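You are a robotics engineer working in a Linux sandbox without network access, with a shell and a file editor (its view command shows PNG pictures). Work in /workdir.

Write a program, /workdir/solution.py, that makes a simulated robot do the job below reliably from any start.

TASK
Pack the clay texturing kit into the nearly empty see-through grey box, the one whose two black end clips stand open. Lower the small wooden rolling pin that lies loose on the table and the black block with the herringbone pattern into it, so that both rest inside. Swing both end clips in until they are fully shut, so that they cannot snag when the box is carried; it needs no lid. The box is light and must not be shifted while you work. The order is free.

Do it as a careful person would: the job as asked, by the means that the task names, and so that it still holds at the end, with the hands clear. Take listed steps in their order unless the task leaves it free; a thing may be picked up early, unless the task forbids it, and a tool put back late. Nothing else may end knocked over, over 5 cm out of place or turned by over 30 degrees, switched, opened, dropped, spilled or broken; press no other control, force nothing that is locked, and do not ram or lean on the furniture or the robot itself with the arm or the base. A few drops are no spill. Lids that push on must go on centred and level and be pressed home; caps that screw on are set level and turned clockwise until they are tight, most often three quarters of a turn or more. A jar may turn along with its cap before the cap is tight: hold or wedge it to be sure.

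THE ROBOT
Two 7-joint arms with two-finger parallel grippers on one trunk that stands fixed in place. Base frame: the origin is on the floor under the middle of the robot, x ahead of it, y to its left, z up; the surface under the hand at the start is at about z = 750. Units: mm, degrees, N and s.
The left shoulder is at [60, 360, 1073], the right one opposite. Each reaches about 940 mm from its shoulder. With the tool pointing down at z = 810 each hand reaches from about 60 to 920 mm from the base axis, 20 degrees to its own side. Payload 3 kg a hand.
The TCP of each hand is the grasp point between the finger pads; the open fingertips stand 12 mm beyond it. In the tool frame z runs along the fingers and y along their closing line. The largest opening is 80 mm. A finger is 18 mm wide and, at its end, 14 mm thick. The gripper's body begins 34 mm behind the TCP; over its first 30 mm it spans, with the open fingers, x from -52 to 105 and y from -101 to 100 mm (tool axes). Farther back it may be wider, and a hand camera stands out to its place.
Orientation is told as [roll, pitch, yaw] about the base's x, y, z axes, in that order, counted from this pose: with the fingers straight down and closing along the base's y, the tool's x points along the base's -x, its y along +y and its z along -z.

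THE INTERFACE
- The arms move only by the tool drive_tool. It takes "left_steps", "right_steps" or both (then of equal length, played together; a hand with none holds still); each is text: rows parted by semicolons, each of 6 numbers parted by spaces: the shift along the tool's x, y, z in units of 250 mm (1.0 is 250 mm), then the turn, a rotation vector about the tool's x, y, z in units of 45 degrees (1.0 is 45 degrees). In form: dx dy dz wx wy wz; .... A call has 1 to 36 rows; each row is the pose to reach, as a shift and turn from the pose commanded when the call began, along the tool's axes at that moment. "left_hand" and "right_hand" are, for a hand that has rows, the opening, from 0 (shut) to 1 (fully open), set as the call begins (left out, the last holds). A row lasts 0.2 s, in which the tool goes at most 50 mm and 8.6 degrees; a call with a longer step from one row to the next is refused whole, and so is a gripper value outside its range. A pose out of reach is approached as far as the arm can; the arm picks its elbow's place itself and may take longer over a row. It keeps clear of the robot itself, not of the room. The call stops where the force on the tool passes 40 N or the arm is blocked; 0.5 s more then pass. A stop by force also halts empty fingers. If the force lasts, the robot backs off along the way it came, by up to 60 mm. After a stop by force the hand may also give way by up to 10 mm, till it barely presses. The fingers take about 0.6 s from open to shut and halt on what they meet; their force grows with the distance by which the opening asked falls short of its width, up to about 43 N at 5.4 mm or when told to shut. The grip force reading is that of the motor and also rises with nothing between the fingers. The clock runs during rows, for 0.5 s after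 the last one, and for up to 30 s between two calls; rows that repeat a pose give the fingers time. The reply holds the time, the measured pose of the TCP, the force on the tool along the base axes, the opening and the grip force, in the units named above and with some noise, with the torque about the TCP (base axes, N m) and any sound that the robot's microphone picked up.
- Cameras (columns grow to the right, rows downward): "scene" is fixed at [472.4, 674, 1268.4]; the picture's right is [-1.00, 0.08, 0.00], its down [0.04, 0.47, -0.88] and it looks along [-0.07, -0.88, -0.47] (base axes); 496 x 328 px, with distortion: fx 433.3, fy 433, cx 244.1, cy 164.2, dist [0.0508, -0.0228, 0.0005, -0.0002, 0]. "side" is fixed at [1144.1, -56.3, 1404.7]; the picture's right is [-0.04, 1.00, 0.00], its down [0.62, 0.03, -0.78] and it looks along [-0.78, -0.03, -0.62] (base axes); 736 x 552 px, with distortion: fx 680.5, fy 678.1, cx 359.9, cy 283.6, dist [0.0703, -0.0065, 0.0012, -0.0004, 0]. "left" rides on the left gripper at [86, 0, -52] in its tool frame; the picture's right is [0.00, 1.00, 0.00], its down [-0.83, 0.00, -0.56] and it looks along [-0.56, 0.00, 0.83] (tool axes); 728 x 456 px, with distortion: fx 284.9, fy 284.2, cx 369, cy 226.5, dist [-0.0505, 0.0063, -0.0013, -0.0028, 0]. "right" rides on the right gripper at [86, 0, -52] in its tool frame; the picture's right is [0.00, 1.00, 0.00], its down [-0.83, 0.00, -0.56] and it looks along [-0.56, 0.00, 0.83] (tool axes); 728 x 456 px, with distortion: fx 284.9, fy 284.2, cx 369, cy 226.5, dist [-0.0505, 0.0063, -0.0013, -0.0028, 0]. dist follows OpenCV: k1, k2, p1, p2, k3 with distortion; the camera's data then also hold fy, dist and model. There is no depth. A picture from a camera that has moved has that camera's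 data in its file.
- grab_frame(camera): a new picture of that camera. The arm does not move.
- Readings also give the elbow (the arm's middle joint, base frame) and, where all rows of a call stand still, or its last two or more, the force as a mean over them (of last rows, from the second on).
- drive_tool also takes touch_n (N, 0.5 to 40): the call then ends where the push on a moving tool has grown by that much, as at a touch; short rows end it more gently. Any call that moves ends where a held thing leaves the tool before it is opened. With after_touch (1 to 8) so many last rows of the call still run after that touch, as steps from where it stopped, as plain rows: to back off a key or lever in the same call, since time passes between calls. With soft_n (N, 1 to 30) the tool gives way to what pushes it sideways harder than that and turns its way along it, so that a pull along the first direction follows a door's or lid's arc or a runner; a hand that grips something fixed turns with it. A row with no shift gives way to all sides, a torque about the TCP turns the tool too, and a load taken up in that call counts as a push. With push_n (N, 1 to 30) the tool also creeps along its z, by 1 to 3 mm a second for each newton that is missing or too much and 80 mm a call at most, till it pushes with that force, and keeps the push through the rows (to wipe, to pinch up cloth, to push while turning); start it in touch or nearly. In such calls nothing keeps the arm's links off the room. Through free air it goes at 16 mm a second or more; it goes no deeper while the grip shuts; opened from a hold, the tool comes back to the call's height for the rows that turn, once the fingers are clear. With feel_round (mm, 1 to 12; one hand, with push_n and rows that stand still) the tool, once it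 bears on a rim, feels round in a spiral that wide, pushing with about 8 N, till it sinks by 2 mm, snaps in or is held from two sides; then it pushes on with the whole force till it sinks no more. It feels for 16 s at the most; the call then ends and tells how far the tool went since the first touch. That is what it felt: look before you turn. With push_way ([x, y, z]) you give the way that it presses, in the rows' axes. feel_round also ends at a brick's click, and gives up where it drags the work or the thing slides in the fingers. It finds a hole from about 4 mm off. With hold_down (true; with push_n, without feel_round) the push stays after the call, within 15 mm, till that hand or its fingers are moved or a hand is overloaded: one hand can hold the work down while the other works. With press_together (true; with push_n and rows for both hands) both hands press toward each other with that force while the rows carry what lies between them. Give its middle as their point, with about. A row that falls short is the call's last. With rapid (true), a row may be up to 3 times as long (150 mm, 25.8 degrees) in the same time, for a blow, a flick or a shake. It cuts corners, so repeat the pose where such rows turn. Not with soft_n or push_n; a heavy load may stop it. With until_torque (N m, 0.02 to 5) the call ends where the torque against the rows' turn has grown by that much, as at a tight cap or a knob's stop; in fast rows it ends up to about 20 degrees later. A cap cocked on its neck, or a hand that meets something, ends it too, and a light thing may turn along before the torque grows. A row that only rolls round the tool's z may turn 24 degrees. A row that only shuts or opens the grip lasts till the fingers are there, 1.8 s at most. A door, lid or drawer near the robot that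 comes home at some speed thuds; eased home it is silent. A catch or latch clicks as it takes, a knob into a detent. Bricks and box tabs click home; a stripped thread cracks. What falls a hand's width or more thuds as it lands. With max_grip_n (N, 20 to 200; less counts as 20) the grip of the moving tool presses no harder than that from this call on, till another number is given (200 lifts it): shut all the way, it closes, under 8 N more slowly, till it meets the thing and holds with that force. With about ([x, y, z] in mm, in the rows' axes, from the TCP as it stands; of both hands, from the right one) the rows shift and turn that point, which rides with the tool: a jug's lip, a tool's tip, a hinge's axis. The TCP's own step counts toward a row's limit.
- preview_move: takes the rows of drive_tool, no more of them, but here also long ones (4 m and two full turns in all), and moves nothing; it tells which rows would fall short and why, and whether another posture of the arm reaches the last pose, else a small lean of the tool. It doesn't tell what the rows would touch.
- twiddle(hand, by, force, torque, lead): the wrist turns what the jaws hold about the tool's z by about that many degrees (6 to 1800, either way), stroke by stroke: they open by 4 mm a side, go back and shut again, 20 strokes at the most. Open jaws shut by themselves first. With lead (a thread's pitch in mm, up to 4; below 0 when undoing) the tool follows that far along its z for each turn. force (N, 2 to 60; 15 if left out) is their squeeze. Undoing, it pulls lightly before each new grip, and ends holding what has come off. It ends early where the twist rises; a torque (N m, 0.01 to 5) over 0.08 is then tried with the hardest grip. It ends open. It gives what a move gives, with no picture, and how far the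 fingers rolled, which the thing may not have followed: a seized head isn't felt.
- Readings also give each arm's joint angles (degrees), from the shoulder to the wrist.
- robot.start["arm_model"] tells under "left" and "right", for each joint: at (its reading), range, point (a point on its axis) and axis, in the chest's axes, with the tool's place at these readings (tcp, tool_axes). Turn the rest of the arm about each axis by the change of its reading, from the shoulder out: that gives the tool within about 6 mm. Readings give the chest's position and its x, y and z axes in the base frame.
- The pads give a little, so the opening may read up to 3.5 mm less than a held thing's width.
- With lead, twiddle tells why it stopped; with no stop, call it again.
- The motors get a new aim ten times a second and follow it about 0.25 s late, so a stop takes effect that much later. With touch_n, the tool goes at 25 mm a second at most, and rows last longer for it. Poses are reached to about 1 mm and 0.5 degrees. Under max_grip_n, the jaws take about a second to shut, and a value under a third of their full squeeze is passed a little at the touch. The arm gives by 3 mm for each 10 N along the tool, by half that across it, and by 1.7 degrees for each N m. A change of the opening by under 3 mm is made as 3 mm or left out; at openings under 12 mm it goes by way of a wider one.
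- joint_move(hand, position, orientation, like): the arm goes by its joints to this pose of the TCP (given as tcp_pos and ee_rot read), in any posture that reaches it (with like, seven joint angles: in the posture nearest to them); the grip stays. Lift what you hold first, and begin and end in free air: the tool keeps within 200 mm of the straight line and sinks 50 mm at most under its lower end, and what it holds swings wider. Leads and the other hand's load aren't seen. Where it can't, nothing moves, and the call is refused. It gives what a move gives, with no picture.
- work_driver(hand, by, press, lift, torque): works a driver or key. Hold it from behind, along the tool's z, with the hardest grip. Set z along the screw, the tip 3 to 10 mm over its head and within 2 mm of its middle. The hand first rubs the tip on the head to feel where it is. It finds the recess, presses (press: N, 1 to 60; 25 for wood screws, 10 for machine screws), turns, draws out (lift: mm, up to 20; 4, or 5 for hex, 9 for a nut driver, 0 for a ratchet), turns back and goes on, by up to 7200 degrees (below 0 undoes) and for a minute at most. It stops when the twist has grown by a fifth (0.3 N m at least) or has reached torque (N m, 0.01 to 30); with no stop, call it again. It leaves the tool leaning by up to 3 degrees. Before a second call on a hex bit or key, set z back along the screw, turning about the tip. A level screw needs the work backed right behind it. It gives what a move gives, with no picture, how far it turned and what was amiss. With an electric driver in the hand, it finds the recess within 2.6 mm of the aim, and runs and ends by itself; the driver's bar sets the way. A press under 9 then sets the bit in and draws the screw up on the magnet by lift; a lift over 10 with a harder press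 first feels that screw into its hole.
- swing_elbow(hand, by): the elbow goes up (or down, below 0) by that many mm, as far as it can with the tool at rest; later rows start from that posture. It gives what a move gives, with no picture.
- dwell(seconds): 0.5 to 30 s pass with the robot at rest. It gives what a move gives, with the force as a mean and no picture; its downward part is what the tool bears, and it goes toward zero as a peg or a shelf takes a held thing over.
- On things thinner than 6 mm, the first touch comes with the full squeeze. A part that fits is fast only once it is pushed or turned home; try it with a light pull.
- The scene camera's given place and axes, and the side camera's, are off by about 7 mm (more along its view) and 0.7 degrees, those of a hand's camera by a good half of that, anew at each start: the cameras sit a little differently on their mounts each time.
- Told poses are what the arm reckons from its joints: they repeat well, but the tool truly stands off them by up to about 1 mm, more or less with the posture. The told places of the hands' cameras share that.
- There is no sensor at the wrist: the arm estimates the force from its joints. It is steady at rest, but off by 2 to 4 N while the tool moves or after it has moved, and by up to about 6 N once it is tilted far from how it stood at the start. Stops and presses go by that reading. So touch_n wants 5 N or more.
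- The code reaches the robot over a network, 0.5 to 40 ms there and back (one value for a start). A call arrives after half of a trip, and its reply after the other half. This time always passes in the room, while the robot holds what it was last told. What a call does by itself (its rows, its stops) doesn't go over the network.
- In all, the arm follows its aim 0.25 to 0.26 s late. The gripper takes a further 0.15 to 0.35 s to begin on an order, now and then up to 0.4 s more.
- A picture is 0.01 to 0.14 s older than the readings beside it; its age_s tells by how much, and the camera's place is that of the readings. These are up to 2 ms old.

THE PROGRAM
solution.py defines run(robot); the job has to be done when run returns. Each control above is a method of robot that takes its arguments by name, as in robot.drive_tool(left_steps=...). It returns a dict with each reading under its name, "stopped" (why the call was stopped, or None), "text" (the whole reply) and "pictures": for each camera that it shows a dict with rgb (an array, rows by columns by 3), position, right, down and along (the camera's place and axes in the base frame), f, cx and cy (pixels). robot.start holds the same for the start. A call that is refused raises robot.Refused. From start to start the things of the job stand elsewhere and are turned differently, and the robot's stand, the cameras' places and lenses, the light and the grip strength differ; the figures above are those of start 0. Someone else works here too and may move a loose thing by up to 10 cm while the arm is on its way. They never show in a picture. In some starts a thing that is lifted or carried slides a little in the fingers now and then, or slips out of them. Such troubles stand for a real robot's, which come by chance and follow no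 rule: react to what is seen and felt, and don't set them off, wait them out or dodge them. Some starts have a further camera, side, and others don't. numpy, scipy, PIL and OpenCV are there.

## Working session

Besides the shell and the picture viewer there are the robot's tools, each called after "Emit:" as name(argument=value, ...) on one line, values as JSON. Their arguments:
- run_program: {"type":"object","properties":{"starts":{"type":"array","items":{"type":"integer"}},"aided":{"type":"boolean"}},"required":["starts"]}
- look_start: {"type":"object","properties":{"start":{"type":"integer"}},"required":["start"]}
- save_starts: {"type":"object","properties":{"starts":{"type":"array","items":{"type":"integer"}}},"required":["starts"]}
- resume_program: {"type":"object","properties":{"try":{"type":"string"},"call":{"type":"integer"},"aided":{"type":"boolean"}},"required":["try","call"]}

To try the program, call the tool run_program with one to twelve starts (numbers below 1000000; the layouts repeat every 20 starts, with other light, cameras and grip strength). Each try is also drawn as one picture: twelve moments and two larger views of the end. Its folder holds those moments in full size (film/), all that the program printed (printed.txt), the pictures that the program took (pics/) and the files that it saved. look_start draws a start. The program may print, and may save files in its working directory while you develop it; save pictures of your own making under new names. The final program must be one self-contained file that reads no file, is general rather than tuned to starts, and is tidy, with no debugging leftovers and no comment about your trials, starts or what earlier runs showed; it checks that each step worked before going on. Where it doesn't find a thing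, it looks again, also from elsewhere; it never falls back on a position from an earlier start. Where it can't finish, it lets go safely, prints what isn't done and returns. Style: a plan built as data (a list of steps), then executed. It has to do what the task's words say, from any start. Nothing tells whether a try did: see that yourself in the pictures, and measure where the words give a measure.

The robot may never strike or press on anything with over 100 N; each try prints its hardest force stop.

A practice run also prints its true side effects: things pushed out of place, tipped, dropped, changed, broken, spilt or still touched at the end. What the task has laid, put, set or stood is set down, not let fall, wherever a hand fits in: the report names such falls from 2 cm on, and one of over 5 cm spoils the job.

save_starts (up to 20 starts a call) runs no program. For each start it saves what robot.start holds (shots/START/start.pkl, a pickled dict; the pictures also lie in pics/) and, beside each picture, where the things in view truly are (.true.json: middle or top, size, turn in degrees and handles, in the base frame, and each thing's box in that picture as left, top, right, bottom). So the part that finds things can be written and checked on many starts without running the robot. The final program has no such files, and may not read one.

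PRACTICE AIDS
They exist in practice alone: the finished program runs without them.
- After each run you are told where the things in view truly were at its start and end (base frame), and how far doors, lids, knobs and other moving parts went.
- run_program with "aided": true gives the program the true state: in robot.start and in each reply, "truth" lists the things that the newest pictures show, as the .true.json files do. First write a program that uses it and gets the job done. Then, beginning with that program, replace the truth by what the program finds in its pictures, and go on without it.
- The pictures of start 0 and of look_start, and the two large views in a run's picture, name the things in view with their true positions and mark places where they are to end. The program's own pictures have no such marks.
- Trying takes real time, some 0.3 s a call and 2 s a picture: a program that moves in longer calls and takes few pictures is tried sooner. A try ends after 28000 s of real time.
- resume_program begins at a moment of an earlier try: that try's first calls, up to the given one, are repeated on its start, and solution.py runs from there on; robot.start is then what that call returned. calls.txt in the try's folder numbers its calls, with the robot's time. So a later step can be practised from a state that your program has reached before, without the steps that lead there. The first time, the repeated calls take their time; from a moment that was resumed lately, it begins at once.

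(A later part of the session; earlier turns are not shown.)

```bash
cd /workdir; cat dev/sol.py | sed -n 1,480p
```

```text
"""Packs the rolling pin and the pattern block into the open box and shuts the box's end clips.

Things are found by laying their known shapes over the hand cameras' pictures.
A pose is [x, y, z, yaw, pitch, roll] in the base frame (mm, degrees); a thing's long side is its x.
"""
import itertools
import math
from dataclasses import dataclass, replace

import cv2
import numpy as np
from scipy.spatial.transform import Rotation

# ---------------------------------------------------------------- geometry


def make_pose(place, yaw=0.0, pitch=0.0, roll=0.0):
    return np.r_[place, yaw, pitch, roll].astype(float)


def turn(pose):
    return Rotation.from_euler("ZYX", pose[3:], degrees=True).as_matrix()


def to_world(pose, points):
    return np.asarray(points, float) @ turn(pose).T + pose[:3]


def to_local(pose, points):
    return (np.asarray(points, float) - pose[:3]) @ turn(pose)


def shifted(pose, change):
    """The pose moved along its own axes, with its angles changed."""
    return np.r_[to_world(pose, change[:3]), pose[3:] + change[3:]]


def at_height(pose, z):
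    return np.r_[pose[:2], z, pose[3:]]


def wrapped(angle, period=360):
    return (angle + period / 2) % period - period / 2


def grid(xs, ys, zs):
    return np.array(list(itertools.product(xs, ys, zs)), float)


def rounded_cuboid(size, radius):
    ways = grid((0, 1), (0, 1), (0, 1))[1:]
    corner = np.array(size) / 2 - radius + radius * ways / np.linalg.norm(ways, axis=1)[:, None]
    return np.vstack([corner * signs for signs in grid((-1, 1), (-1, 1), (-1, 1))])


def lathed(*profile):
    """A round part along x, through the given (x, radius) pairs."""
    angles = np.radians(np.arange(0, 360, 15))
    return np.array([(x, r * math.cos(a), r * math.sin(a)) for x, r in profile for a in angles])


def ring(half_x, half_y, radius, z):
    """A level rectangle with rounded corners."""
    angles = np.radians(np.linspace(0, 90, 5))
    corner = np.c_[half_x + radius * (np.cos(angles) - 1), half_y + radius * (np.sin(angles) - 1), np.full(5, z)]
    return np.vstack([corner * signs for signs in grid((-1, 1), (-1, 1), (1,))])


# ---------------------------------------------------------------- the things' shapes


@dataclass(frozen=True, eq=False)
class Shape:
    name: str
    size: tuple     # length, width and height
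    parts: list     # convex point sets about the middle, which make the outline
    covers: list    # further parts, behind which the outline is not looked for
    slices: list    # level cuts for the coarse search: half length, half width, z
    channel: str    # the image in which the thing is darker than its ground
    contrast: float  # the least step of that image at the outline
    match: float    # the least share of the outline that has to lie on edges


def block_shape(length, width, height):
    cuts = [(length / 2, width / 2, z) for z in (height / 2, -height / 2)]
    return Shape("block", (length, width, height), [rounded_cuboid((length, width, height - 1), 4.5)], [], cuts, "solid", 0.07, 0.6)


FLOOR = 4.0  # the top of the box's floor over the table
BLOCK = block_shape(100, 70, 72)
BLOCK_ON_END = block_shape(72, 70, 100)
ROLLER = Shape("rolling pin", (150, 32, 32),
               [lathed((-48, 14.4), (-46.4, 16), (46.4, 16), (48, 14.4))]
               + [lathed((48 * end, 6.7), (72 * end, 8), (75 * end, 5)) for end in (-1, 1)],
               [], [(48, 16, 0), (51, 21, 0)], "blueness", 0.06, 0.75)
BOX = Shape("box", (270, 198, 82),
            [np.vstack([ring(132.4, 96.4, 15, 41), ring(135.2, 99.4, 17.6, 38.2), ring(134.3, 98.5, 17.6, 29)])],
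            [np.vstack([ring(114, 80, 10, -41), ring(124, 88, 10, 25)])]
            + [grid((128 * end, 163 * end), (-48, 48), (15, 50)) for end in (-1, 1)],
            [(135, 99, 39), (114, 80, -40)], "light", 0.06, 0.7)


def finger_parts(opening):
    """Convex parts of the two fingers, in the hand's frame (z up, the camera toward -x)."""
    def cut(side, inner, outer, z, half=9):
        return grid((-half, half), side * (opening / 2 + np.array([inner, outer])), (z,))
    return [np.vstack([cut(side, *c) for c in cuts]) for side in (-1, 1)
            for cuts in ([(0, 16, -12), (0, 16, 7)], [(5, 16, 5), (10, 28, 22, 11), (0, 28, 40, 11)])]


# ---------------------------------------------------------------- seeing


class View:
    """A hand camera's picture, with the means to project into it."""

    def __init__(self, picture, mount, hand_pose, opening):
        self.mount = mount
        self.focal = np.array([picture["f"], picture.get("fy", picture["f"])])
        self.centre = np.array([picture["cx"], picture["cy"]])
        self.dist = np.array(picture.get("dist", np.zeros(5)), float)
        self.told_place = np.array(picture["position"], float)
        self.told_axes = Rotation.from_matrix(np.array([picture[k] for k in ("right", "down", "along")]).T).as_matrix()
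        smooth = cv2.GaussianBlur(picture["rgb"].astype(np.float32), (0, 0), 0.8) + 8
        self.light = smooth.mean(axis=2)
        self.blueness = smooth[..., 2] / smooth[..., 0]
        self.hidden = np.zeros(self.light.shape, bool)
        self.hide(hand_pose, finger_parts(opening) + [grid((-27, 30), (-100, 100), (34, 36))])

    def frame(self):
        """The camera's place and axes, with the correction of its mount."""
        return (self.told_place + self.told_axes @ self.mount[:3],
                self.told_axes @ Rotation.from_rotvec(self.mount[3:], degrees=True).as_matrix())

    def flat(self, points):
        """Points as an ideal camera of unit focal length sees them."""
        place, axes = self.frame()
        local = (points - place) @ axes
        return local[..., :2] / np.maximum(local[..., 2:], 5.0)

    def pixels(self, points):
        x, y = np.moveaxis(np.clip(self.flat(points), -6, 6), -1, 0)
        k1, k2, p1, p2, k3 = self.dist
        rr = np.minimum(x * x + y * y, 3.0)
        gain = 1 + rr * (k1 + rr * (k2 + rr * k3))
        bent = np.stack([x * gain + 2 * p1 * x * y + p2 * (rr + 2 * x * x),
                         y * gain + 2 * p2 * x * y + p1 * (rr + 2 * y * y)], axis=-1)
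        return bent * self.focal + self.centre

    def scale(self, point):
        """Pixels per mm at a point."""
        return self.focal[0] / max(np.linalg.norm(point - self.frame()[0]), 60.0)

    def hide(self, pose, parts):
        """Rules out the pixels that these parts cover."""
        mask = np.zeros(self.light.shape, np.uint8)
        for part in parts:
            cv2.fillConvexPoly(mask, cv2.convexHull(self.pixels(to_world(pose, part)).round().astype(np.int32)), 1)
        self.hidden |= cv2.dilate(mask, np.ones((15, 15), np.uint8)) > 0

    def image(self, channel, near):
        """One channel, unknown where hidden; in "solid", pale stripes darken the face that bears them."""
        if channel == "solid":
            disc = cv2.getStructuringElement(cv2.MORPH_ELLIPSE, (2 * int(4.5 * self.scale(near)) + 3,) * 2)
            ground = cv2.morphologyEx(self.light, cv2.MORPH_OPEN, disc)
            image = ground * cv2.morphologyEx(ground / self.light, cv2.MORPH_OPEN, disc)
        else:
            image = getattr(self, channel)
        return np.where(self.hidden, np.float32("nan"), image)


def sample(image, pixels):
    pixels = pixels.astype(np.float32)
    return cv2.remap(image, pixels[..., 0], pixels[..., 1], cv2.INTER_LINEAR, borderValue=math.nan)


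def outline(view, shape, pose):
    """Spots on the shape's silhouette and the silhouette's way at each, in the shape's frame."""
    flats = [view.flat(to_world(pose, part)).astype(np.float32) for part in shape.parts + shape.covers]
    hulls = [cv2.convexHull(flat, returnPoints=False).ravel() for flat in flats]
    spots, ways = [], []
    for k, (part, flat, hull) in enumerate(zip(shape.parts, flats, hulls)):
        a, b = hull, np.roll(hull, -1)
        run = np.r_[0, np.cumsum(np.linalg.norm(flat[b] - flat[a], axis=1))] * view.focal[0]
        at = np.linspace(0, run[-1], int(np.clip(run[-1] / 4, 8, 400)), endpoint=False)
        edge = np.searchsorted(run, at, "right") - 1
        way = (part[b] - part[a])[edge]
        spot = part[a][edge] + way * ((at - run[edge]) / np.diff(run)[edge])[:, None]
        seen = view.flat(to_world(pose, spot))
        free = np.ones(len(spot), bool)
        for other in set(range(len(flats))) - {k}:
            border = flats[other][hulls[other]]
            free &= [cv2.pointPolygonTest(border, tuple(p), True) * view.focal[0] < -1.5 for p in seen.tolist()]
        spots.append(spot[free])
        ways.append(way[free])
    return np.vstack(spots), np.vstack(ways)


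@dataclass
class Edges:
    spots: np.ndarray    # where on the shape an edge was found
    normals: np.ndarray
    targets: np.ndarray  # where in the picture
    looked: int          # how many spots were in sight
    total: int

    def misses(self, view, pose):
        return ((view.pixels(to_world(pose, self.spots)) - self.targets) * self.normals).sum(axis=1)


def find_edges(view, image, shape, pose, reach):
    """Looks across the silhouette, reach pixels to each side, for the step from the thing to its ground."""
    spots, ways = outline(view, shape, pose)
    if not len(spots):
        return Edges(spots, np.zeros((0, 2)), np.zeros((0, 2)), 0, 1)
    at = view.pixels(to_world(pose, spots))
    along = view.pixels(to_world(pose, spots + 0.02 * ways)) - at
    normals = np.c_[along[:, 1], -along[:, 0]] / (np.linalg.norm(along, axis=1)[:, None] + 1e-9)
    offsets = np.arange(-round(reach) - 2, round(reach) + 2.1, 0.5)
    profile = sample(image, at[:, None] + normals[:, None] * offsets[:, None])
    rise, level, offsets = profile[:, 6:] - profile[:, :-6], profile[:, 6:] + profile[:, :-6], offsets[3:-3]
    in_sight = np.isfinite(rise[:, np.abs(offsets) <= 2.5]).all(axis=1)
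    rise, rows = np.nan_to_num(rise), np.arange(len(spots))
    best = 1 + np.argmax((rise * (1 - 0.4 * (offsets / reach) ** 2))[:, 1:-1], axis=1)
    before, top, after = (rise[rows, best + k] for k in (-1, 0, 1))
    offset = offsets[best] + 0.25 * np.clip((after - before) / np.maximum(2 * top - before - after, 1e-6), -1, 1)
    good = in_sight & (top > shape.contrast * np.nan_to_num(level[rows, best], nan=1e6))
    return Edges(spots[good], normals[good], (at + normals * offset[:, None])[good], in_sight.sum(), len(spots))


@dataclass
class Sighting:
    shape: Shape
    pose: np.ndarray
    match: float  # the share of the outline in sight that lies on an edge, in the worst view
    share: float  # the share of the outline that is in sight

    def good(self, share=0.5):
        return self.match > self.shape.match and self.share > share


STANDING = (30, 30, 0.01, 15, 0.01, 0.01)
LYING = (30, 30, 5, 15, 0.01, 0.01)
IN_HAND = (10, 1.5, 8, 1, 10, 0.01)
MOUNT_SPREAD = (4, 4, 6, 0.4, 0.4, 0.4)


def fit(shape, guess, views, spread=STANDING, reach=8, calibrate=False):
    """Moves the shape (and, to calibrate, the cameras' mounts) till its outline lies on the pictures' edges.

    spread is how far each of the pose's numbers may be off, reach how far off the outline may be (mm).
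    """
    change = np.zeros(6)
    mounts = list({id(view.mount): view.mount for view in views}.values()) if calibrate else []
    unknowns = [change] + mounts
    stiffness = np.r_[spread, MOUNT_SPREAD * len(mounts)] ** -2.0
    images = [view.image(shape.channel, guess[:3]) for view in views]

    def misses():
        pose = shifted(guess, change)
        return np.concatenate([found.misses(view, pose) for view, found in zip(views, edges)])

    for shrink in (1, 1, 0.7, 0.5, 0.3, 0.2, 0):
        reaches = [max(3.0, reach * shrink * view.scale(guess[:3])) for view in views]
        edges = [find_edges(view, image, shape, shifted(guess, change), r) for view, image, r in zip(views, images, reaches)]
        tolerance = np.repeat(reaches, [len(found.spots) for found in edges]) / 3
        now, slopes = misses(), []
        for numbers, k in itertools.product(unknowns, range(6)):
            numbers[k] += 0.01
            slopes.append((misses() - now) / 0.01)
            numbers[k] -= 0.01
        slopes, step = np.array(slopes), np.zeros(len(stiffness))
        for _ in range(6):
            weighted = slopes * 0.1 / (tolerance ** 2 + (now + step @ slopes) ** 2)
            step = -np.linalg.solve(weighted @ slopes.T + np.diag(stiffness), weighted @ now + stiffness * np.concatenate(unknowns))
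        for numbers, part in zip(unknowns, step.reshape(-1, 6)):
            numbers += part
    pose = shifted(guess, change)
    match = min(np.sum(np.abs(found.misses(view, pose)) < max(1.5, view.scale(pose[:3]))) / max(found.looked, 1)
                for view, found in zip(views, edges))
    return Sighting(shape, pose, match, np.mean([found.looked / found.total for found in edges]))


def rough_places(view, shape, z, count=12, cell=3.0):
    """Poses at height z where the picture shows edges along the sides of the shape's cuts."""
    middle = view.frame()[0]
    radius = 1.15 * (middle[2] - z)
    xs, ys = (middle[k] + np.arange(-radius - 170, radius + 170, cell) for k in (0, 1))
    image = np.log(view.image(shape.channel, np.r_[middle[:2], z]))
    slopes = []
    for _, _, up in shape.slices:
        plan = sample(image, view.pixels(np.stack(np.broadcast_arrays(xs[:, None], ys, z + up), axis=-1)))
        slopes.append(np.nan_to_num(np.gradient(cv2.GaussianBlur(plan, (3, 3), 0))))

    def side_score(slope, facing, out, half):
        c, s = math.cos(math.radians(facing)), math.sin(math.radians(facing))
        rise, skew = slope[0] * c + slope[1] * s, slope[1] * c - slope[0] * s
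        edge = cv2.dilate(((rise > 0.6 * shape.contrast) & (abs(skew) < 0.3 * rise)).astype(np.uint8), np.ones((3, 3)))
        return sum(np.roll(edge, (-round((out * c - t * s) / cell), -round((out * s + t * c) / cell)), (0, 1))
                   for t in np.linspace(-0.8 * half, 0.8 * half, 12))

    yaws = np.arange(0, 180, 6)
    scores = [sum(np.max([side_score(slope, yaw + 90 * k, cut[k % 2], cut[1 - k % 2])
                          for slope, cut in zip(slopes, shape.slices)], axis=0) * shape.size[1 - k % 2] ** 0.5 for k in range(4))
              for yaw in yaws]
    scores = np.array([cv2.blur(score.astype(np.float32), (3, 3)) for score in scores])
    score, best_yaw = scores.max(axis=0), yaws[scores.argmax(axis=0)]
    score[np.hypot(xs[:, None] - middle[0], ys - middle[1]) > radius] = 0
    places = []
    for _ in range(count):
        i, j = np.unravel_index(np.argmax(score), score.shape)
        places.append(make_pose((xs[i], ys[j], z), best_yaw[i, j]))
        score[np.hypot(xs[:, None] - xs[i], ys - ys[j]) < 20] = 0
    return places


def level_on(view, channel, pose, points):
    """The median of a channel over points in a thing's frame; not a number if most are out of sight."""
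    values = sample(view.image(channel, pose[:3]), view.pixels(to_world(pose, points))[None])
    return np.nanmedian(values) if np.isfinite(values).mean() > 0.3 else math.nan


def clips_stand_open(view, box):
    """Whether something black stands out from each end of the box that is in sight."""
    shades = []
    for outs in np.outer((-1, 1), (148, 152, 156)):
        clip, beside = (level_on(view, "light", box, grid(outs, ys, (37,))) for ys in (range(-32, 33, 4), (-80, -65, 65, 80)))
        shades += [clip / beside] if math.isfinite(clip / beside) else []
    return bool(shades) and max(shades) < 0.78


def shows_pattern(view, block):
    """Whether pale stripes cover each quarter of the block's top."""
    quarter = grid(range(15, 45, 2), range(8, 30, 2), (36,))
    return all(level_on(view, "light", block, quarter * signs) > 1.2 * level_on(view, "solid", block, quarter * signs)
               for signs in grid((-1, 1), (-1, 1), (1,)))


def bears_its_marks(view, seen):
    """Whether a sighting shows what the task tells the thing by."""
    if seen.shape is BOX:
        return seen.good() and clips_stand_open(view, seen.pose)
    if seen.shape is BLOCK:
        return seen.match > 0.25 and shows_pattern(view, seen.pose)
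    return seen.shape is ROLLER and seen.good()


def clip_reach(view, box, end):
    """How far a clip's outer edge stands from the box's middle, in a picture from straight above it."""
    outs = np.arange(134, 176, 0.5)
    lines = view.pixels(to_world(box, grid(end * outs, range(-30, 31, 3), (41,)))).reshape(len(outs), -1, 2)
    profile = np.median(sample(view.image("light", box[:3]), lines), axis=1)
    rise = np.nan_to_num(profile[6:] / profile[:-6])
    strong = np.flatnonzero(rise > max(1.3, rise.max() ** 0.7))
    return outs[3:-3][strong[strong > strong[-1] - 8]].mean() if len(strong) else math.nan


def floor_clutter(view, box, end):
    """The share of the box's floor near one end that something dark covers."""
    spots = grid(range(-96, 97, 4), range(-56, 57, 4), (FLOOR - BOX.size[2] / 2,))
    light = sample(view.image("light", box[:3]), view.pixels(to_world(box, spots))[None])[0]
    return np.mean(light[end * spots[:, 0] > 20] < 0.8 * np.nanmedian(light))


# ---------------------------------------------------------------- the hands

TOOL_AXES = np.diag([-1.0, 1.0, -1.0])  # in the hand's frame
CAMERA = np.array([-86.0, 0.0, 52.0])
GAZE = np.array([0.41, 0.0, -0.91])     # a line of sight that passes well clear of the fingers
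FINGERTIP = np.array([-9.0, 0.0, -12.0])  # the shut fingers' leading edge
FULL_OPENING = 80.0
TOUCH_N = 6


class Setback(Exception):
    """A try went wrong; the step can be tried afresh."""


class GiveUp(Exception):
    """A step cannot be done."""


def viewpoint(spot, distance, yaw, tilt):
    """The hand's pose from which its camera looks at a spot."""
    pose = make_pose(spot, yaw, tilt)
    return make_pose(to_world(pose, -distance * GAZE - CAMERA), yaw, tilt)


def clearance(pose, opening, obstacles):
    """How near the hand comes to these points on its way down its own axis to the pose."""
    points = to_local(pose, obstacles)
    points[:, 1] = abs(points[:, 1])
    inner = opening / 2
    parts = [((-9, inner, -12), (9, inner + 16)), ((-11, inner, 12), (11, inner + 26)), ((-31, 0, 34), (31, 102)),
             ((-107, 0, 45), (0, 30)), ((0, 0, 60), (52, 45))]
    return min(np.linalg.norm(np.maximum(np.maximum(low - points, points - (*high, math.inf)), 0), axis=1).min()
               for low, high in parts)


class Hand:
    def __init__(self, robot, side):
        self.robot, self.side = robot, side
        self.sign = 1 if side == "left" else -1
        self.mount = np.zeros(6)  # the camera's shift and turn from where it is told to be
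        self.calibrated = False
        self.read(robot.start, 0)
        self.pose = self.unwound(self.pose)

    def read(self, reply, near_yaw):
        roll, pitch, yaw = reply[self.side + "_ee_rot"]
        self.pose = make_pose(reply[self.side + "_tcp_pos"], near_yaw + wrapped(yaw - near_yaw), pitch, roll)
        self.opening = reply[self.side + "_opening"]

    def look(self):
        return View(self.robot.grab_frame(camera=self.side)["pictures"][self.side], self.mount, self.pose, self.opening)

    def middle_yaw(self, place):
        """The yaw at which the wrist is in the middle of its range."""
        return math.degrees(math.atan2(place[1] - 360 * self.sign, place[0] - 60)) - 45 * self.sign

    def unwound(self, pose):
        middle = self.middle_yaw(pose)
        return np.r_[pose[:3], middle + wrapped(pose[3] - middle), pose[4:]]

    def path(self, goals, step, swing):
        """Poses through the goals, which ease in and out of each."""
        poses = []
        for a, b in zip([self.pose] + goals, goals):
            count = math.ceil(math.pi / 2 * max(np.linalg.norm((b - a)[:3]) / step, abs(b - a)[3:].sum() / swing))
            poses += [a + (b - a) * (1 - math.cos(math.pi * (k + 1) / count)) / 2 for k in range(count)]
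        return poses + goals[-1:]

    def rows(self, poses):
        """The poses as rows along the tool's axes; the turns run on smoothly past half a circle."""
        axes, rows = turn(self.pose) @ TOOL_AXES, [np.zeros(6)]
        for pose in poses:
            short = Rotation.from_matrix(axes.T @ turn(pose) @ TOOL_AXES).as_rotvec(degrees=True) / 45
            long = short * (1 - 8 / max(np.linalg.norm(short), 1e-6))
            rows.append(np.r_[(pose - self.pose)[:3] @ axes / 250, min(short, long, key=lambda way: np.linalg.norm(way - rows[-1][3:]))])
        return {self.side + "_steps": "; ".join(" ".join(f"{number:.5f}" for number in row) for row in rows[1:])}

    def route(self, goal, safe_z):
        """Up to the safe height, across, and down."""
        goal = self.unwound(goal)
        if np.linalg.norm((goal - self.pose)[:4]) < 15:
            return [goal]
        return [at_height(pose, max(pose[2], safe_z)) for pose in (self.pose, goal)] + [goal]

    def reaches(self, goals):
        try:
            reply = self.robot.preview_move(**self.rows(self.path([self.unwound(goal) for goal in goals], 400, 60)))
        except self.robot.Refused:
            return False
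        return self.side + " hand would fall short" not in reply

    def drive(self, poses, **options):
        for first in range(0, len(poses), 36):
            part = poses[first:first + 36]
            reply = self.robot.drive_tool(**self.rows(part), **options)
            self.read(reply, min(part, key=lambda pose: np.linalg.norm(pose[:3] - reply[self.side + "_tcp_pos"]))[3]
                      if reply["stopped"] else part[-1][3])
            if reply["stopped"]:
                break
        return reply

    def move(self, *goals, step=45, within=3.0, **options):
        """Goes through free air; a stop on the way is a setback."""
        goals = [self.unwound(goal) for goal in goals]
        for _ in range(3):
            stopped = self.drive(self.path(goals, step, 8), **options)["stopped"]
            if stopped:
                raise Setback(f"the {self.side} hand was stopped: {stopped}")
            goals = goals[-1:]
            if np.linalg.norm(self.pose - goals[0]) < within:
                return
        if np.linalg.norm((self.pose - goals[0])[:3]) > 3:
            raise Setback(f"the {self.side} hand fell short of its goal")

    def rise_to(self, z, step=25):
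        if self.pose[2] < z - 3:
```

```bash
cd /workdir; cat dev/sol.py | sed -n 481,1000p
```

```text
            self.move(at_height(self.pose, z), step=step)

    def set_opening(self, width):
        for _ in range(3):
            if abs(self.opening - width) > 2.5:
                self.drive([self.pose] * 4, **{self.side + "_hand": width / FULL_OPENING})

    def grip(self):
        self.drive([self.pose] * 6, **{self.side + "_hand": 0})


# ---------------------------------------------------------------- the job

TABLE_Z = 750.0     # roughly; it is measured along with the box
SAFE_HEIGHT = 180   # of a travelling hand over the table
LOAD_HEIGHT = 120   # of a carried thing's lowest point over the table
SEARCH_SPOTS = [(600, -80), (600, 320), (600, -450), (380, -150), (820, -150), (820, 200), (380, 200)]
# Yaw from the middle of the wrist's range, tilt, and how far to the side of the box the camera aims.
CALIBRATION_VIEWS = [(-135, 45, 50), (-75, 0, -60), (10, 0, 60), (100, 45, -50)]
TRIES = 8

# Along the thing from its middle, above its middle or below its top, roll, and opening.
# The pin is held off its middle, so that the camera too fits into the box; a roll lifts the hand over a neighbour.
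PIN_GRIPS = [(31, 10, 0, 55), (31, 10, 0, 44), (31, 10, 12, 44), (31, 10, -12, 44), (31, 7, 20, 42), (31, 7, -20, 42)]
BLOCK_GRIPS = [(0, 14, 0, 80), (0, 8, 0, 80), (20, 14, 0, 80), (-20, 14, 0, 80)]
PIN_SLOT = 10       # along the box, whose -x end is the clear one; the hand's body leaves little choice
BLOCK_SLOT = -55

CLIP_HINGE = np.array([137.5, 0.0, 23.0])
CLIP_SHUT_REACH = 146.5
# The fingertips' way, as (out, up) from the hinge: in under the open clip, up with it, then inward till it clicks.
CLIP_HOVER = (40, 100)
CLIP_APPROACH = [(40, 0), (26, 0)]
CLIP_SWING = [(19, 9), (15, 14.5), (13, 18)]
CLIP_PRESS = [(out, 19.5) for out in range(12, 5, -1)]
CLIP_RETREAT = [(30, 25), CLIP_HOVER]


def obstacle_points(seen):
    """Points on the top of a thing, or on the walls and clips of the box."""
    def patch(half_x, half_y, z):
        return grid(np.linspace(-half_x, half_x, int(half_x / 2)), np.linspace(-half_y, half_y, int(half_y / 2)), (z,))

    if seen.shape is not BOX:
        return to_world(seen.pose, patch(*np.array(seen.shape.size) / 2))
    rings = [p[(abs(p[:, :2]) >= p[-1, :2]).any(axis=1)] for p in (patch(135, 99, 41), patch(126, 91, 41), patch(119, 85, 0), patch(113, 79, -30))]
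    return to_world(seen.pose, np.vstack(rings + [patch(14, 43, 46) + (147 * end, 0, 0) for end in (-1, 1)]))


@dataclass
class Load:
    shape: Shape
    origin: np.ndarray  # where it was taken from
    seat: np.ndarray    # its pose in the hand


class Job:
    def __init__(self, robot):
        self.hands = [Hand(robot, "right"), Hand(robot, "left")]
        self.hand = None
        self.table = TABLE_Z
        self.known = {}       # the last sighting of each thing, by name
        self.handled = set()
        self.load = None

    @property
    def box(self):
        return self.known[BOX.name].pose

    # -- getting about

    def safe_z(self):
        hang = self.hand.pose[2] - self.lowest(self.hand.pose) if self.load else 0
        return self.table + max(SAFE_HEIGHT, LOAD_HEIGHT + hang)

    def can_travel(self, hand, goal, *further):
        return hand.reaches(hand.route(goal, self.safe_z()) + list(further))

    def travel(self, goal, within=3.0):
        self.hand.move(*self.hand.route(goal, self.safe_z()), step=35 if self.load else 45, within=within)

    def park(self, hand):
        hand.move(*hand.route(make_pose((420, 400 * hand.sign, self.table + 350)), self.safe_z()))

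    def use(self, hand):
        """Makes this the working hand, with the other one out of its way."""
        if hand is not self.hand:
            self.park(next(other for other in self.hands if other is not hand))
            self.hand = hand

    def hands_for(self, place):
        """The hands, the one that suits this place first."""
        bias = 150 * self.hand.sign if self.hand else 0
        return self.hands[::-1] if place[1] + bias > 0 else self.hands

    # -- finding things

    def recognise(self, view, name):
        """Searches the whole picture for a thing and notes where it is.

        One that has been handled may have lost its marks (clips shut, pattern down): its shape near its last place will do.
        """
        handled = name in self.handled
        shapes = {BOX.name: [BOX], ROLLER.name: [ROLLER], BLOCK.name: [BLOCK] + [BLOCK_ON_END] * handled}[name]
        guesses = [(shape, guess) for shape in shapes for guess in rough_places(view, shape, self.table + shape.size[2] / 2)]
        if name in self.known and self.known[name].pose[2] < self.table + 60:
            guesses.append((self.known[name].shape, self.known[name].pose))
        spread = STANDING if name == BOX.name and self.hand.calibrated else LYING
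        found = [fit(shape, guess, [view], spread, reach=10) for shape, guess in guesses]
        found.sort(key=lambda seen: -seen.match - 0.2 * seen.share)
        marked = (seen for seen in found if bears_its_marks(view, seen))
        near = (seen for seen in found if handled and seen.match > 0.75 and seen.share > 0.35
                and np.linalg.norm((seen.pose - self.known[name].pose)[:2]) < 200)
        seen = next(itertools.chain(marked, near), None)
        if seen:
            self.note(seen)
        return bool(seen)

    def note(self, seen):
        """Keeps a sighting, with the thing's ends named as before."""
        if seen.shape.name in self.known:
            before = self.known[seen.shape.name].pose[3]
            seen.pose[3] = before + wrapped(seen.pose[3] - before, 180)
        self.known[seen.shape.name] = seen

    def look(self):
        """A picture from the working hand; what it holds is measured and masked."""
        view = self.hand.look()
        if self.load:
            view.hide(self.measure_load(view), self.load.shape.parts)
        return view

    def find(self, name):
        """Looks for a thing where it was last seen, then from elsewhere."""
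        spots = [(self.known[other].pose[:2], 340) for other in dict.fromkeys((name, BOX.name)) if other in self.known]
        for spot, distance in spots + 2 * [(spot, 450) for spot in SEARCH_SPOTS]:
            self.use(self.hand if self.load else self.hands_for(spot)[0])
            poses = (viewpoint(np.r_[spot, self.table + 40], distance, 0, tilt) for tilt in (10, -5, -20))
            pose = next((pose for pose in poses if self.can_travel(self.hand, pose)), None)
            if pose is None:
                continue
            self.travel(pose)
            view = self.look()
            others = [] if self.load else [other for other in (BOX.name, ROLLER.name, BLOCK.name) if other != name]
            for other in others:
                self.recognise(view, other)
            if self.recognise(view, name):
                return self.known[name]
        raise GiveUp(f"the {name} was not found")

    def still_there(self, view, name, share):
        """Measures a thing anew near where it was; tells whether it was there."""
        last = self.known[name]
        for reach in (6, 16):
            seen = fit(last.shape, last.pose, [view], STANDING if name == BOX.name else LYING, reach)
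            if seen.good(share):
                self.note(seen)
                return True
        return False

    def calibrate(self):
        """Views the box from all round, which fixes both its pose and how the camera sits on the hand."""
        hand = self.hand
        for _ in range(3):
            if hand.calibrated:
                return
            views = []
            for yaw, tilt, aside in CALIBRATION_VIEWS:
                aim = make_pose(self.box[:3] + (0, 0, 30), hand.middle_yaw(self.box) - hand.sign * yaw)
                poses = (viewpoint(to_world(aim, (0, aside, 0)), 270, aim[3], lean) for lean in (tilt, 20, -15))
                pose = next((pose for pose in poses if self.can_travel(hand, pose)), None)
                if pose is not None:
                    self.travel(pose)
                    views.append(hand.look())
            seen = fit(BOX, self.box, views, LYING, reach=16, calibrate=True) if len(views) > 2 else None
            hand.calibrated = bool(seen) and seen.match > 0.6
            if hand.calibrated:
                self.note(seen)
                self.table = seen.pose[2] - BOX.size[2] / 2
                self.views = views
                return
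            hand.mount[:] = 0
            self.find(BOX.name)
            self.use(hand)
        raise GiveUp("the box could not be measured")

    def measure_box(self):
        self.find(BOX.name)
        self.calibrate()
        self.handled.add(BOX.name)
        if np.median([floor_clutter(view, self.box, -1) - floor_clutter(view, self.box, 1) for view in self.views]) > 0:
            self.box[3] += 180
        return True

    # -- moving things

    def lowest(self, hand_pose):
        """The height of the load's lowest point with the hand at this pose."""
        return to_world(shifted(hand_pose, self.load.seat), np.vstack(self.load.shape.parts))[:, 2].min()

    def holds(self):
        return abs(self.hand.opening - self.load.shape.size[1]) < 6

    def measure_load(self, view):
        """Finds how the load sits in the fingers now; gives its pose."""
        hand, load = self.hand, self.load
        if not self.holds():
            raise Setback(f"the {load.shape.name} is not in the fingers")
        for slide, droop in ((0, 0), (0, -10), (0, 10), (-12, 0), (12, 0), (0, -20)):
            drooped = make_pose(turn(make_pose((0, 0, 0), 0, droop)) @ load.seat[:3] + (slide, 0, 0), 0, load.seat[4] + droop)
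            seen = fit(load.shape, shifted(hand.pose, drooped), [view], IN_HAND)
            if seen.good(0.25):
                load.seat = make_pose(to_local(hand.pose, seen.pose[:3]), 0, seen.pose[4] - hand.pose[4])
                return seen.pose
        raise Setback(f"the {load.shape.name} has shifted in the fingers")

    def choose_grip(self, seen):
        """The hand, pose and opening with which to take a thing, clear of its neighbours and within reach."""
        obstacles = np.vstack([obstacle_points(other) for other in self.known.values() if other is not seen])
        for hand in self.hands_for(seen.pose):
            choices = []
            for rank, grip in enumerate(PIN_GRIPS if seen.shape is ROLLER else BLOCK_GRIPS):
                for yaw in (seen.pose[3], seen.pose[3] + 180):
                    pose = hand.unwound(self.grip_pose(seen, yaw, grip))
                    room = clearance(pose, grip[3], obstacles)
                    if room > 2:
                        choices.append((rank - min(room, 8) - min(room, 40) / 100 + abs(pose[3]) / 2000, pose, grip))
            for _, pose, grip in sorted(choices, key=lambda choice: choice[0]):
                if self.can_travel(hand, shifted(pose, make_pose((0, 0, 90))), pose):
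                    return hand, pose[3], grip
        raise GiveUp(f"no hand can get at the {seen.shape.name}")

    def grip_pose(self, seen, yaw, grip):
        along, depth, roll, _ = grip
        half_height = seen.shape.size[2] / 2
        raised = seen.pose[2] > self.table + half_height + 3
        middle = make_pose(seen.pose[:3] if raised else (*seen.pose[:2], self.table + half_height),
                           yaw + wrapped(seen.pose[3] - yaw, 180), 0, roll)
        return shifted(middle, make_pose((along, 0, half_height - depth)))

    def pick_up(self, name):
        hand, yaw, grip = self.choose_grip(self.known[name])
        self.use(hand)
        self.calibrate()
        hand.rise_to(self.safe_z())
        hand.set_opening(grip[3])

        def aim(gap):
            return shifted(self.grip_pose(self.known[name], yaw, grip), make_pose((0, 0, gap)))

        def measure():
            before = self.known[name].pose
            if not self.still_there(hand.look(), name, 0.3):
                raise Setback(f"the {name} is no longer where it was seen")
            return np.linalg.norm((self.known[name].pose - before)[[0, 1, 3]])

        for _ in range(4):
            self.travel(aim(90))
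            if measure() < 5:
                break
        hand.move(aim(38), step=25, within=1.5)
        if measure() > 5:
            raise Setback(f"the {name} is moving")
        hand.move(aim(0), step=8, within=1.5, touch_n=8)
        if measure() > 5:
            raise Setback(f"the {name} has moved between the fingers")
        seen = self.known[name]
        self.handled.add(name)
        hand.grip()
        self.load = Load(seen.shape, self.grip_pose(seen, yaw, (0, seen.shape.size[2] / 2, 0, 0)),
                         make_pose(to_local(hand.pose, seen.pose[:3]) * (1, 0, 1)))
        if not self.holds():
            raise Setback(f"the fingers missed the {name}")
        hand.rise_to(hand.pose[2] + 15, step=6)
        self.look()
        hand.rise_to(self.safe_z())

    def slot(self):
        """How far along the box the load is to lie."""
        if self.load.shape is ROLLER:
            return PIN_SLOT
        pin = to_local(self.box, to_world(self.known[ROLLER.name].pose, np.vstack(ROLLER.parts)))[:, 0]
        if pin.min() > BLOCK_SLOT + 35:
            return max(BLOCK_SLOT - 3, min(BLOCK_SLOT, pin.min() - 45))
        if pin.max() < -BLOCK_SLOT - 35:
            return min(-BLOCK_SLOT + 3, max(-BLOCK_SLOT, pin.max() + 45))
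        raise GiveUp("the rolling pin leaves no room for the block")

    def resting_pose(self, place, yaw, floor):
        """The hand's pose that sets the load down with its middle at this place, as level as the hand's room allows."""
        seat = self.load.seat
        pitch = np.clip(-seat[4], *((-3, 5) if self.load.shape is ROLLER else (-8, 15)))
        pose = make_pose((place[0], place[1], 0), yaw, pitch)
        pose[:2] -= (turn(pose) @ seat[:3])[:2]
        return at_height(pose, floor - self.lowest(pose))

    def put_in_box(self):
        hand, load = self.hand, self.load

        def goal(side):
            if abs(load.seat[4]) > 16 or (load.shape is ROLLER and not 23 < -load.seat[0] < 44):
                raise Setback(f"the {load.shape.name} has slid too far in the fingers")
            return self.resting_pose(to_world(self.box, (self.slot(), 0, 0)), self.box[3] + side, self.table + FLOOR)

        for _ in range(5):
            sides = sorted((-90, 90), key=lambda side: abs(hand.unwound(goal(side))[3]))
            side = next((s for s in sides if self.can_travel(hand, at_height(goal(s), self.safe_z()), goal(s))), None)
            if side is None:
                raise GiveUp(f"the {hand.side} hand cannot reach into the box")
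            before = goal(side)
            self.travel(at_height(before, self.safe_z()))
            if not self.still_there(self.look(), BOX.name, 0.25):
                self.find(BOX.name)
            elif np.linalg.norm((goal(side) - before)[[0, 1, 3]]) < 4:
                break
        else:
            raise Setback("the box does not stay where it is seen")
        hand.move(at_height(goal(side), self.safe_z() - 15), within=1.5)
        hand.move(at_height(goal(side), goal(side)[2] + 28), step=10, touch_n=TOUCH_N + 2)
        self.look()
        hand.move(at_height(goal(side), goal(side)[2] + 22), step=10, within=1.3)
        self.set_down(goal(side))

    def set_down(self, pose):
        """Lowers the load till it is felt to rest, lets go and draws the hand out."""
        hand, load = self.hand, self.load
        for _ in range(3):
            hand.drive(hand.path([hand.unwound(at_height(pose, pose[2] - 4))], 4, 8), touch_n=TOUCH_N)
            if hand.pose[2] < pose[2] + 6 or not self.holds():
                break
        if hand.pose[2] > pose[2] + 12:
            raise Setback(f"the {load.shape.name} did not come down to rest")
        self.note(Sighting(load.shape, shifted(hand.pose, load.seat), 1, 1))
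        hand.set_opening(min(FULL_OPENING, load.shape.size[1] + 14))
        self.load = None
        hand.rise_to(self.safe_z(), step=20)

    def withdraw(self):
        """Clears the working hand; what it still holds goes back to where it came from."""
        for _ in range(3):
            if self.load and not self.holds():
                self.note(replace(self.known[self.load.shape.name], pose=shifted(self.hand.pose, self.load.seat)))
                self.load = None
            try:
                if self.load:
                    origin = self.load.origin
                    pose = self.resting_pose(origin, origin[3], origin[2] - self.load.shape.size[2] / 2)
                    self.travel(at_height(pose, pose[2] + 45))
                    self.set_down(pose)
                elif self.hand:
                    self.hand.rise_to(self.safe_z())
                return
            except Setback as setback:
                print(setback)

    def lies_inside(self, seen):
        x, y, z = to_local(self.box, seen.pose[:3])
        return abs(x) < 112 and abs(y) < 78 and z < 25

    def stow(self, name):
        """Puts a thing into the box unless it is seen to lie there; tells whether it was."""
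        if self.lies_inside(self.find(name)):
            return True
        self.pick_up(name)
        self.put_in_box()
        return False

    # -- the clips

    def clip_pose(self, end, tilt, out, up):
        edge = make_pose(to_world(self.box, (CLIP_HINGE + (out, 0, up)) * (end, 1, 1)), self.box[3] + (0 if end > 0 else 180), tilt)
        return shifted(edge, make_pose(-FINGERTIP))

    def shut_clip(self, end):
        """Swings a clip in with the shut fingertips unless it is seen to be shut; tells whether it was."""
        outside = to_world(self.box, (end * 500, 0, 0))
        for tilt, hand in itertools.product((45, 30, 15), self.hands_for(outside)):
            if self.can_travel(hand, *(self.clip_pose(end, tilt, *spot) for spot in (CLIP_HOVER, CLIP_APPROACH[0], CLIP_PRESS[-1]))):
                break
        else:
            raise GiveUp("no hand reaches the clip")
        self.use(hand)
        self.calibrate()

        def poses(spots):
            return [hand.unwound(self.clip_pose(end, tilt, *spot)) for spot in spots]

        hand.set_opening(0)
        before = self.box
        self.travel(*poses([CLIP_HOVER]))
        view = hand.look()
        if not self.still_there(view, BOX.name, 0.3):
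            self.find(BOX.name)
            return False
        if np.linalg.norm(self.box[:2] - before[:2]) > 6:
            return False
        if clip_reach(view, self.box, end) < CLIP_SHUT_REACH:
            return True
        hand.move(*poses(CLIP_APPROACH), step=25, within=1.5)
        try:
            for spots in [CLIP_SWING] + [[spot] for spot in CLIP_PRESS]:
                reply = hand.drive(hand.path(poses(spots), 4, 8))
                if reply["stopped"] or "click" in str(reply.get("heard")):
                    break
        finally:
            hand.move(*poses(CLIP_RETREAT), step=25)
        return False

    def clear_hands(self):
        self.park(self.hand)
        return True

    def carry_out(self, action, *arguments):
        """Repeats a step till it is seen to be done."""
        for _ in range(TRIES):
            try:
                if action(self, *arguments):
                    return
            except (Setback, self.hands[0].robot.Refused) as setback:
                print("trying again:", setback)
                self.withdraw()
        raise GiveUp(f"it did not work in {TRIES} tries")


# The pin goes first: to lay it down, the hand's body has to enter the box, where the block would be in its way.
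PLAN = [
    ("find and measure the box", Job.measure_box),
    ("lay the rolling pin in the box", Job.stow, ROLLER.name),
    ("set the block in the box", Job.stow, BLOCK.name),
    ("shut the clip at the block's end", Job.shut_clip, -1),
    ("shut the clip at the other end", Job.shut_clip, 1),
    ("see that the rolling pin is still inside", Job.stow, ROLLER.name),
    ("see that the block is still inside", Job.stow, BLOCK.name),
    ("take the hands away", Job.clear_hands),
]


def run(robot):
    job = Job(robot)
    for number, (title, *step) in enumerate(PLAN):
        try:
            job.carry_out(*step)
        except GiveUp as reason:
            job.withdraw()
            print(f"gave up, since {reason}. Not done:", "; ".join(left for left, *_ in PLAN[number:]))
            return
        print("done:", title)
```

```bash
cd /workdir; ls; ls dev; cat dev/build.sh dev/rec.py dev/lv.py dev/data.py; ls runs 2>/dev/null | tail -20
```

```text
__pycache__
dev
mont.py
pics
runs
shots
solution.py
start0
summ.py
build.sh
data.py
e1.py
e2.py
e3.py
e4.py
geo.py
lib.py
lv.py
mounts.pkl
p1.py
rec.py
s1.py
sol.py
t1.py
t2.py
t3.py
t4.py
t5.py
t6.py
t7.py
t8.py
t9.py
vis.py
x0.pkl
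xbox.pkl
#!/bin/sh
cat /workdir/dev/sol.py /workdir/dev/rec.py > /workdir/solution.py && python -m py_compile /workdir/solution.py


# ---- practice recorder
import builtins, pickle, sys
_LOG = []
def print(*a):
    _LOG.append(dict(kind='print', text=' '.join(map(str, a))))
    if not str(a[0]).startswith('done'): builtins.print(*a)
class _Rec:
    def __init__(s, robot): s.r = robot; s.start = robot.start; s.Refused = robot.Refused; s.n = 0
    def __getattr__(s, name):
        def call(**kw):
            s.n += 1
            out = getattr(s.r, name)(**kw)
            f = sys._getframe(1); stack = []; job = None
            while f:
                if f.f_code.co_filename == call.__code__.co_filename: stack.append(f.f_code.co_name)
                if isinstance(f.f_locals.get('self'), Job): job = f.f_locals['self']
                f = f.f_back
            e = dict(kind=name, n=s.n, kw={k: v for k, v in kw.items() if 'steps' not in k}, side=[k for k in ('left', 'right') if k + '_steps' in kw or kw.get('camera') == k][0],
                     stack=stack, out={k: v for k, v in out.items() if k not in ('pictures', 'text')})
            if job:
                e.update(known={k: (v.pose.copy(), v.match, v.share) for k, v in job.known.items()}, table=job.table, seat=None if not job.load else job.load.seat.copy(),
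                         mounts={h.side: h.mount.copy() for h in job.hands}, poses={h.side: (h.pose.copy(), h.opening) for h in job.hands})
            _LOG.append(e)
            return out
        return call
_run = run
def run(robot):
    try: _run(_Rec(robot))
    finally: pickle.dump(_LOG, open('log.pkl', 'wb'))
import sys,pickle,glob,numpy as np
from sol import *
np.set_printoptions(suppress=True,precision=1,linewidth=220)
NAME={'box':'spares box','block':'black pattern block','rolling pin':'thick wooden roller'}
def tp(t): return make_pose(t['centre'],t['yaw']+(90 if t['size'][1]>t['size'][0] else 0))
run=glob.glob('/workdir/runs/*'+sys.argv[1])[-1]; a,b=(int(x) for x in (sys.argv[2:]+['0','9999'][len(sys.argv)-2:]))
L=pickle.load(open(run+'/log.pkl','rb')); n=0
for i,e in enumerate(L):
    n=e.get('n',n)
    if not a<=n<=b: continue
    if e['kind']=='print': print('   >>',e['text'][:110]); continue
    o=e['out']; s=e['side']; st='/'.join(x for x in e['stack'][::-1] if x not in('run','carry_out','drive','<genexpr>','reaches','look','stow'))
    if e['kind']=='drive_tool':
        print(n,'%.0fs'%o['clock'],s[0],st,np.r_[o[s+'_tcp_pos'],o[s+'_ee_rot'][::-1]],'o%.0f'%o[s+'_opening'],np.round(o[s+'_ft_force']).astype(int),(o['stopped'] or '')[:60],o.get('heard',''))
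    elif e['kind']=='preview_move':
        k=s+' hand would fall short'
        if k in o: print(n,s[0],st,'SHORT',str(o[k])[:200])
    else:
        nx=next((x for x in L[i+1:] if 'known' in x),e); T={t['name']:t for t in o.get('truth',[])}; out=[]
        for k,(p,m,sh) in nx['known'].items():
            if k not in e['known'] or (e['known'][k][0]!=p).any():
                d=p.copy()
                if NAME[k] in T: d=p-tp(T[NAME[k]]); d[3]=wrapped(d[3],180)
                out.append('%s %s %.2f/%.2f'%(k[:5],d[:4],m,sh))
        if 'T' in __import__('os').environ: out+=['T%s %s t%s'%(k[:5],tp(T[v])[:4],T[v].get('tilt')) for k,v in NAME.items() if v in T and k!='box']
        print(n,'   look',s[0],st,' | '.join(out),'' if nx['seat'] is None else 'seat %s'%nx['seat'][[0,1,2,4]])
import glob,json,pickle,cv2,numpy as np,sys
from sol import *
np.set_printoptions(suppress=True,precision=2,linewidth=200)
NAME={'box':'spares box','block':'black pattern block','rolling pin':'thick wooden roller'}
def looks(pat):
    out=[]
    for run in sorted(glob.glob('/workdir/runs/'+pat)):
        L=pickle.load(open(run+'/log.pkl','rb')); fs=iter(f for f in sorted(glob.glob(run+'/pics/*.png')) if '/000_' not in f)
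        for i,e in enumerate(L):
            if e['kind']=='grab_frame':
                e['run']=run.split('/')[-1]; e['file']=next(fs); e['next']=next((x for x in L[i+1:] if 'known' in x),e)
                e['pose'],e['open']=e['poses'][e['side']]; e['truth']={t['name']:t for t in e['out'].get('truth',[])}; out.append(e)
    return out
def view(e,hide=True):
    p=json.load(open(e['file'][:-3]+'json')); e['rgb']=p['rgb']=cv2.imread(e['file'])[:,:,::-1].copy()
    v=e['view']=View(p,e['next']['mounts'][e['side']].copy(),e['pose'],e['open'])
    if hide and e['next']['seat'] is not None and e['seat'] is not None: v.hide(shifted(e['pose'],e['next']['seat']),(ROLLER if e['open']<50 else BLOCK).parts)
    return v
def one(pat,n): return next(e for e in looks(pat) if e['n']==n)
def true(e,shape):
    t=e['truth'].get(NAME[shape.name])
    if t is None: return None
    return make_pose(t['centre'],t['yaw']+(90 if t['size'][1]>t['size'][0] else 0))
def err(p,t): 
    d=p-t; d[3]=wrapped(d[3],180); return d
def draw(e,items):
    v=e['view']; im=e['rgb'][:,:,::-1].copy(); im[v.hidden]=im[v.hidden]*0.6
    for shape,pose in items:
        for q in v.pixels(to_world(pose,outline(v,shape,pose)[0])): cv2.circle(im,tuple(q.round().astype(int).tolist()),1,(0,0,255),-1)
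        d=find_edges(v,v.image(shape.channel,pose[:3]),shape,pose,3)
        for q in d.targets[abs(d.misses(v,pose))<max(1.5,v.scale(pose[:3]))]: cv2.circle(im,tuple(q.round().astype(int).tolist()),1,(0,255,0),-1)
    return im
def sheet(ims,cols=3,s=.8,out='/workdir/pics/m.png'):
    ims=[cv2.resize(i,None,fx=s,fy=s,interpolation=cv2.INTER_AREA) for i in ims]
    while len(ims)%cols: ims.append(ims[0]*0)
    cv2.imwrite(out,np.vstack([np.hstack(ims[i:i+cols]) for i in range(0,len(ims),cols)]))
002_start0
003_start0
004_start0
005_start1
005_start16
005_start18
005_start2
005_start4
005_start8
006_start16
006_start3
007_start10
007_start11
007_start12
007_start13
007_start3
007_start5
007_start7
007_start9
```

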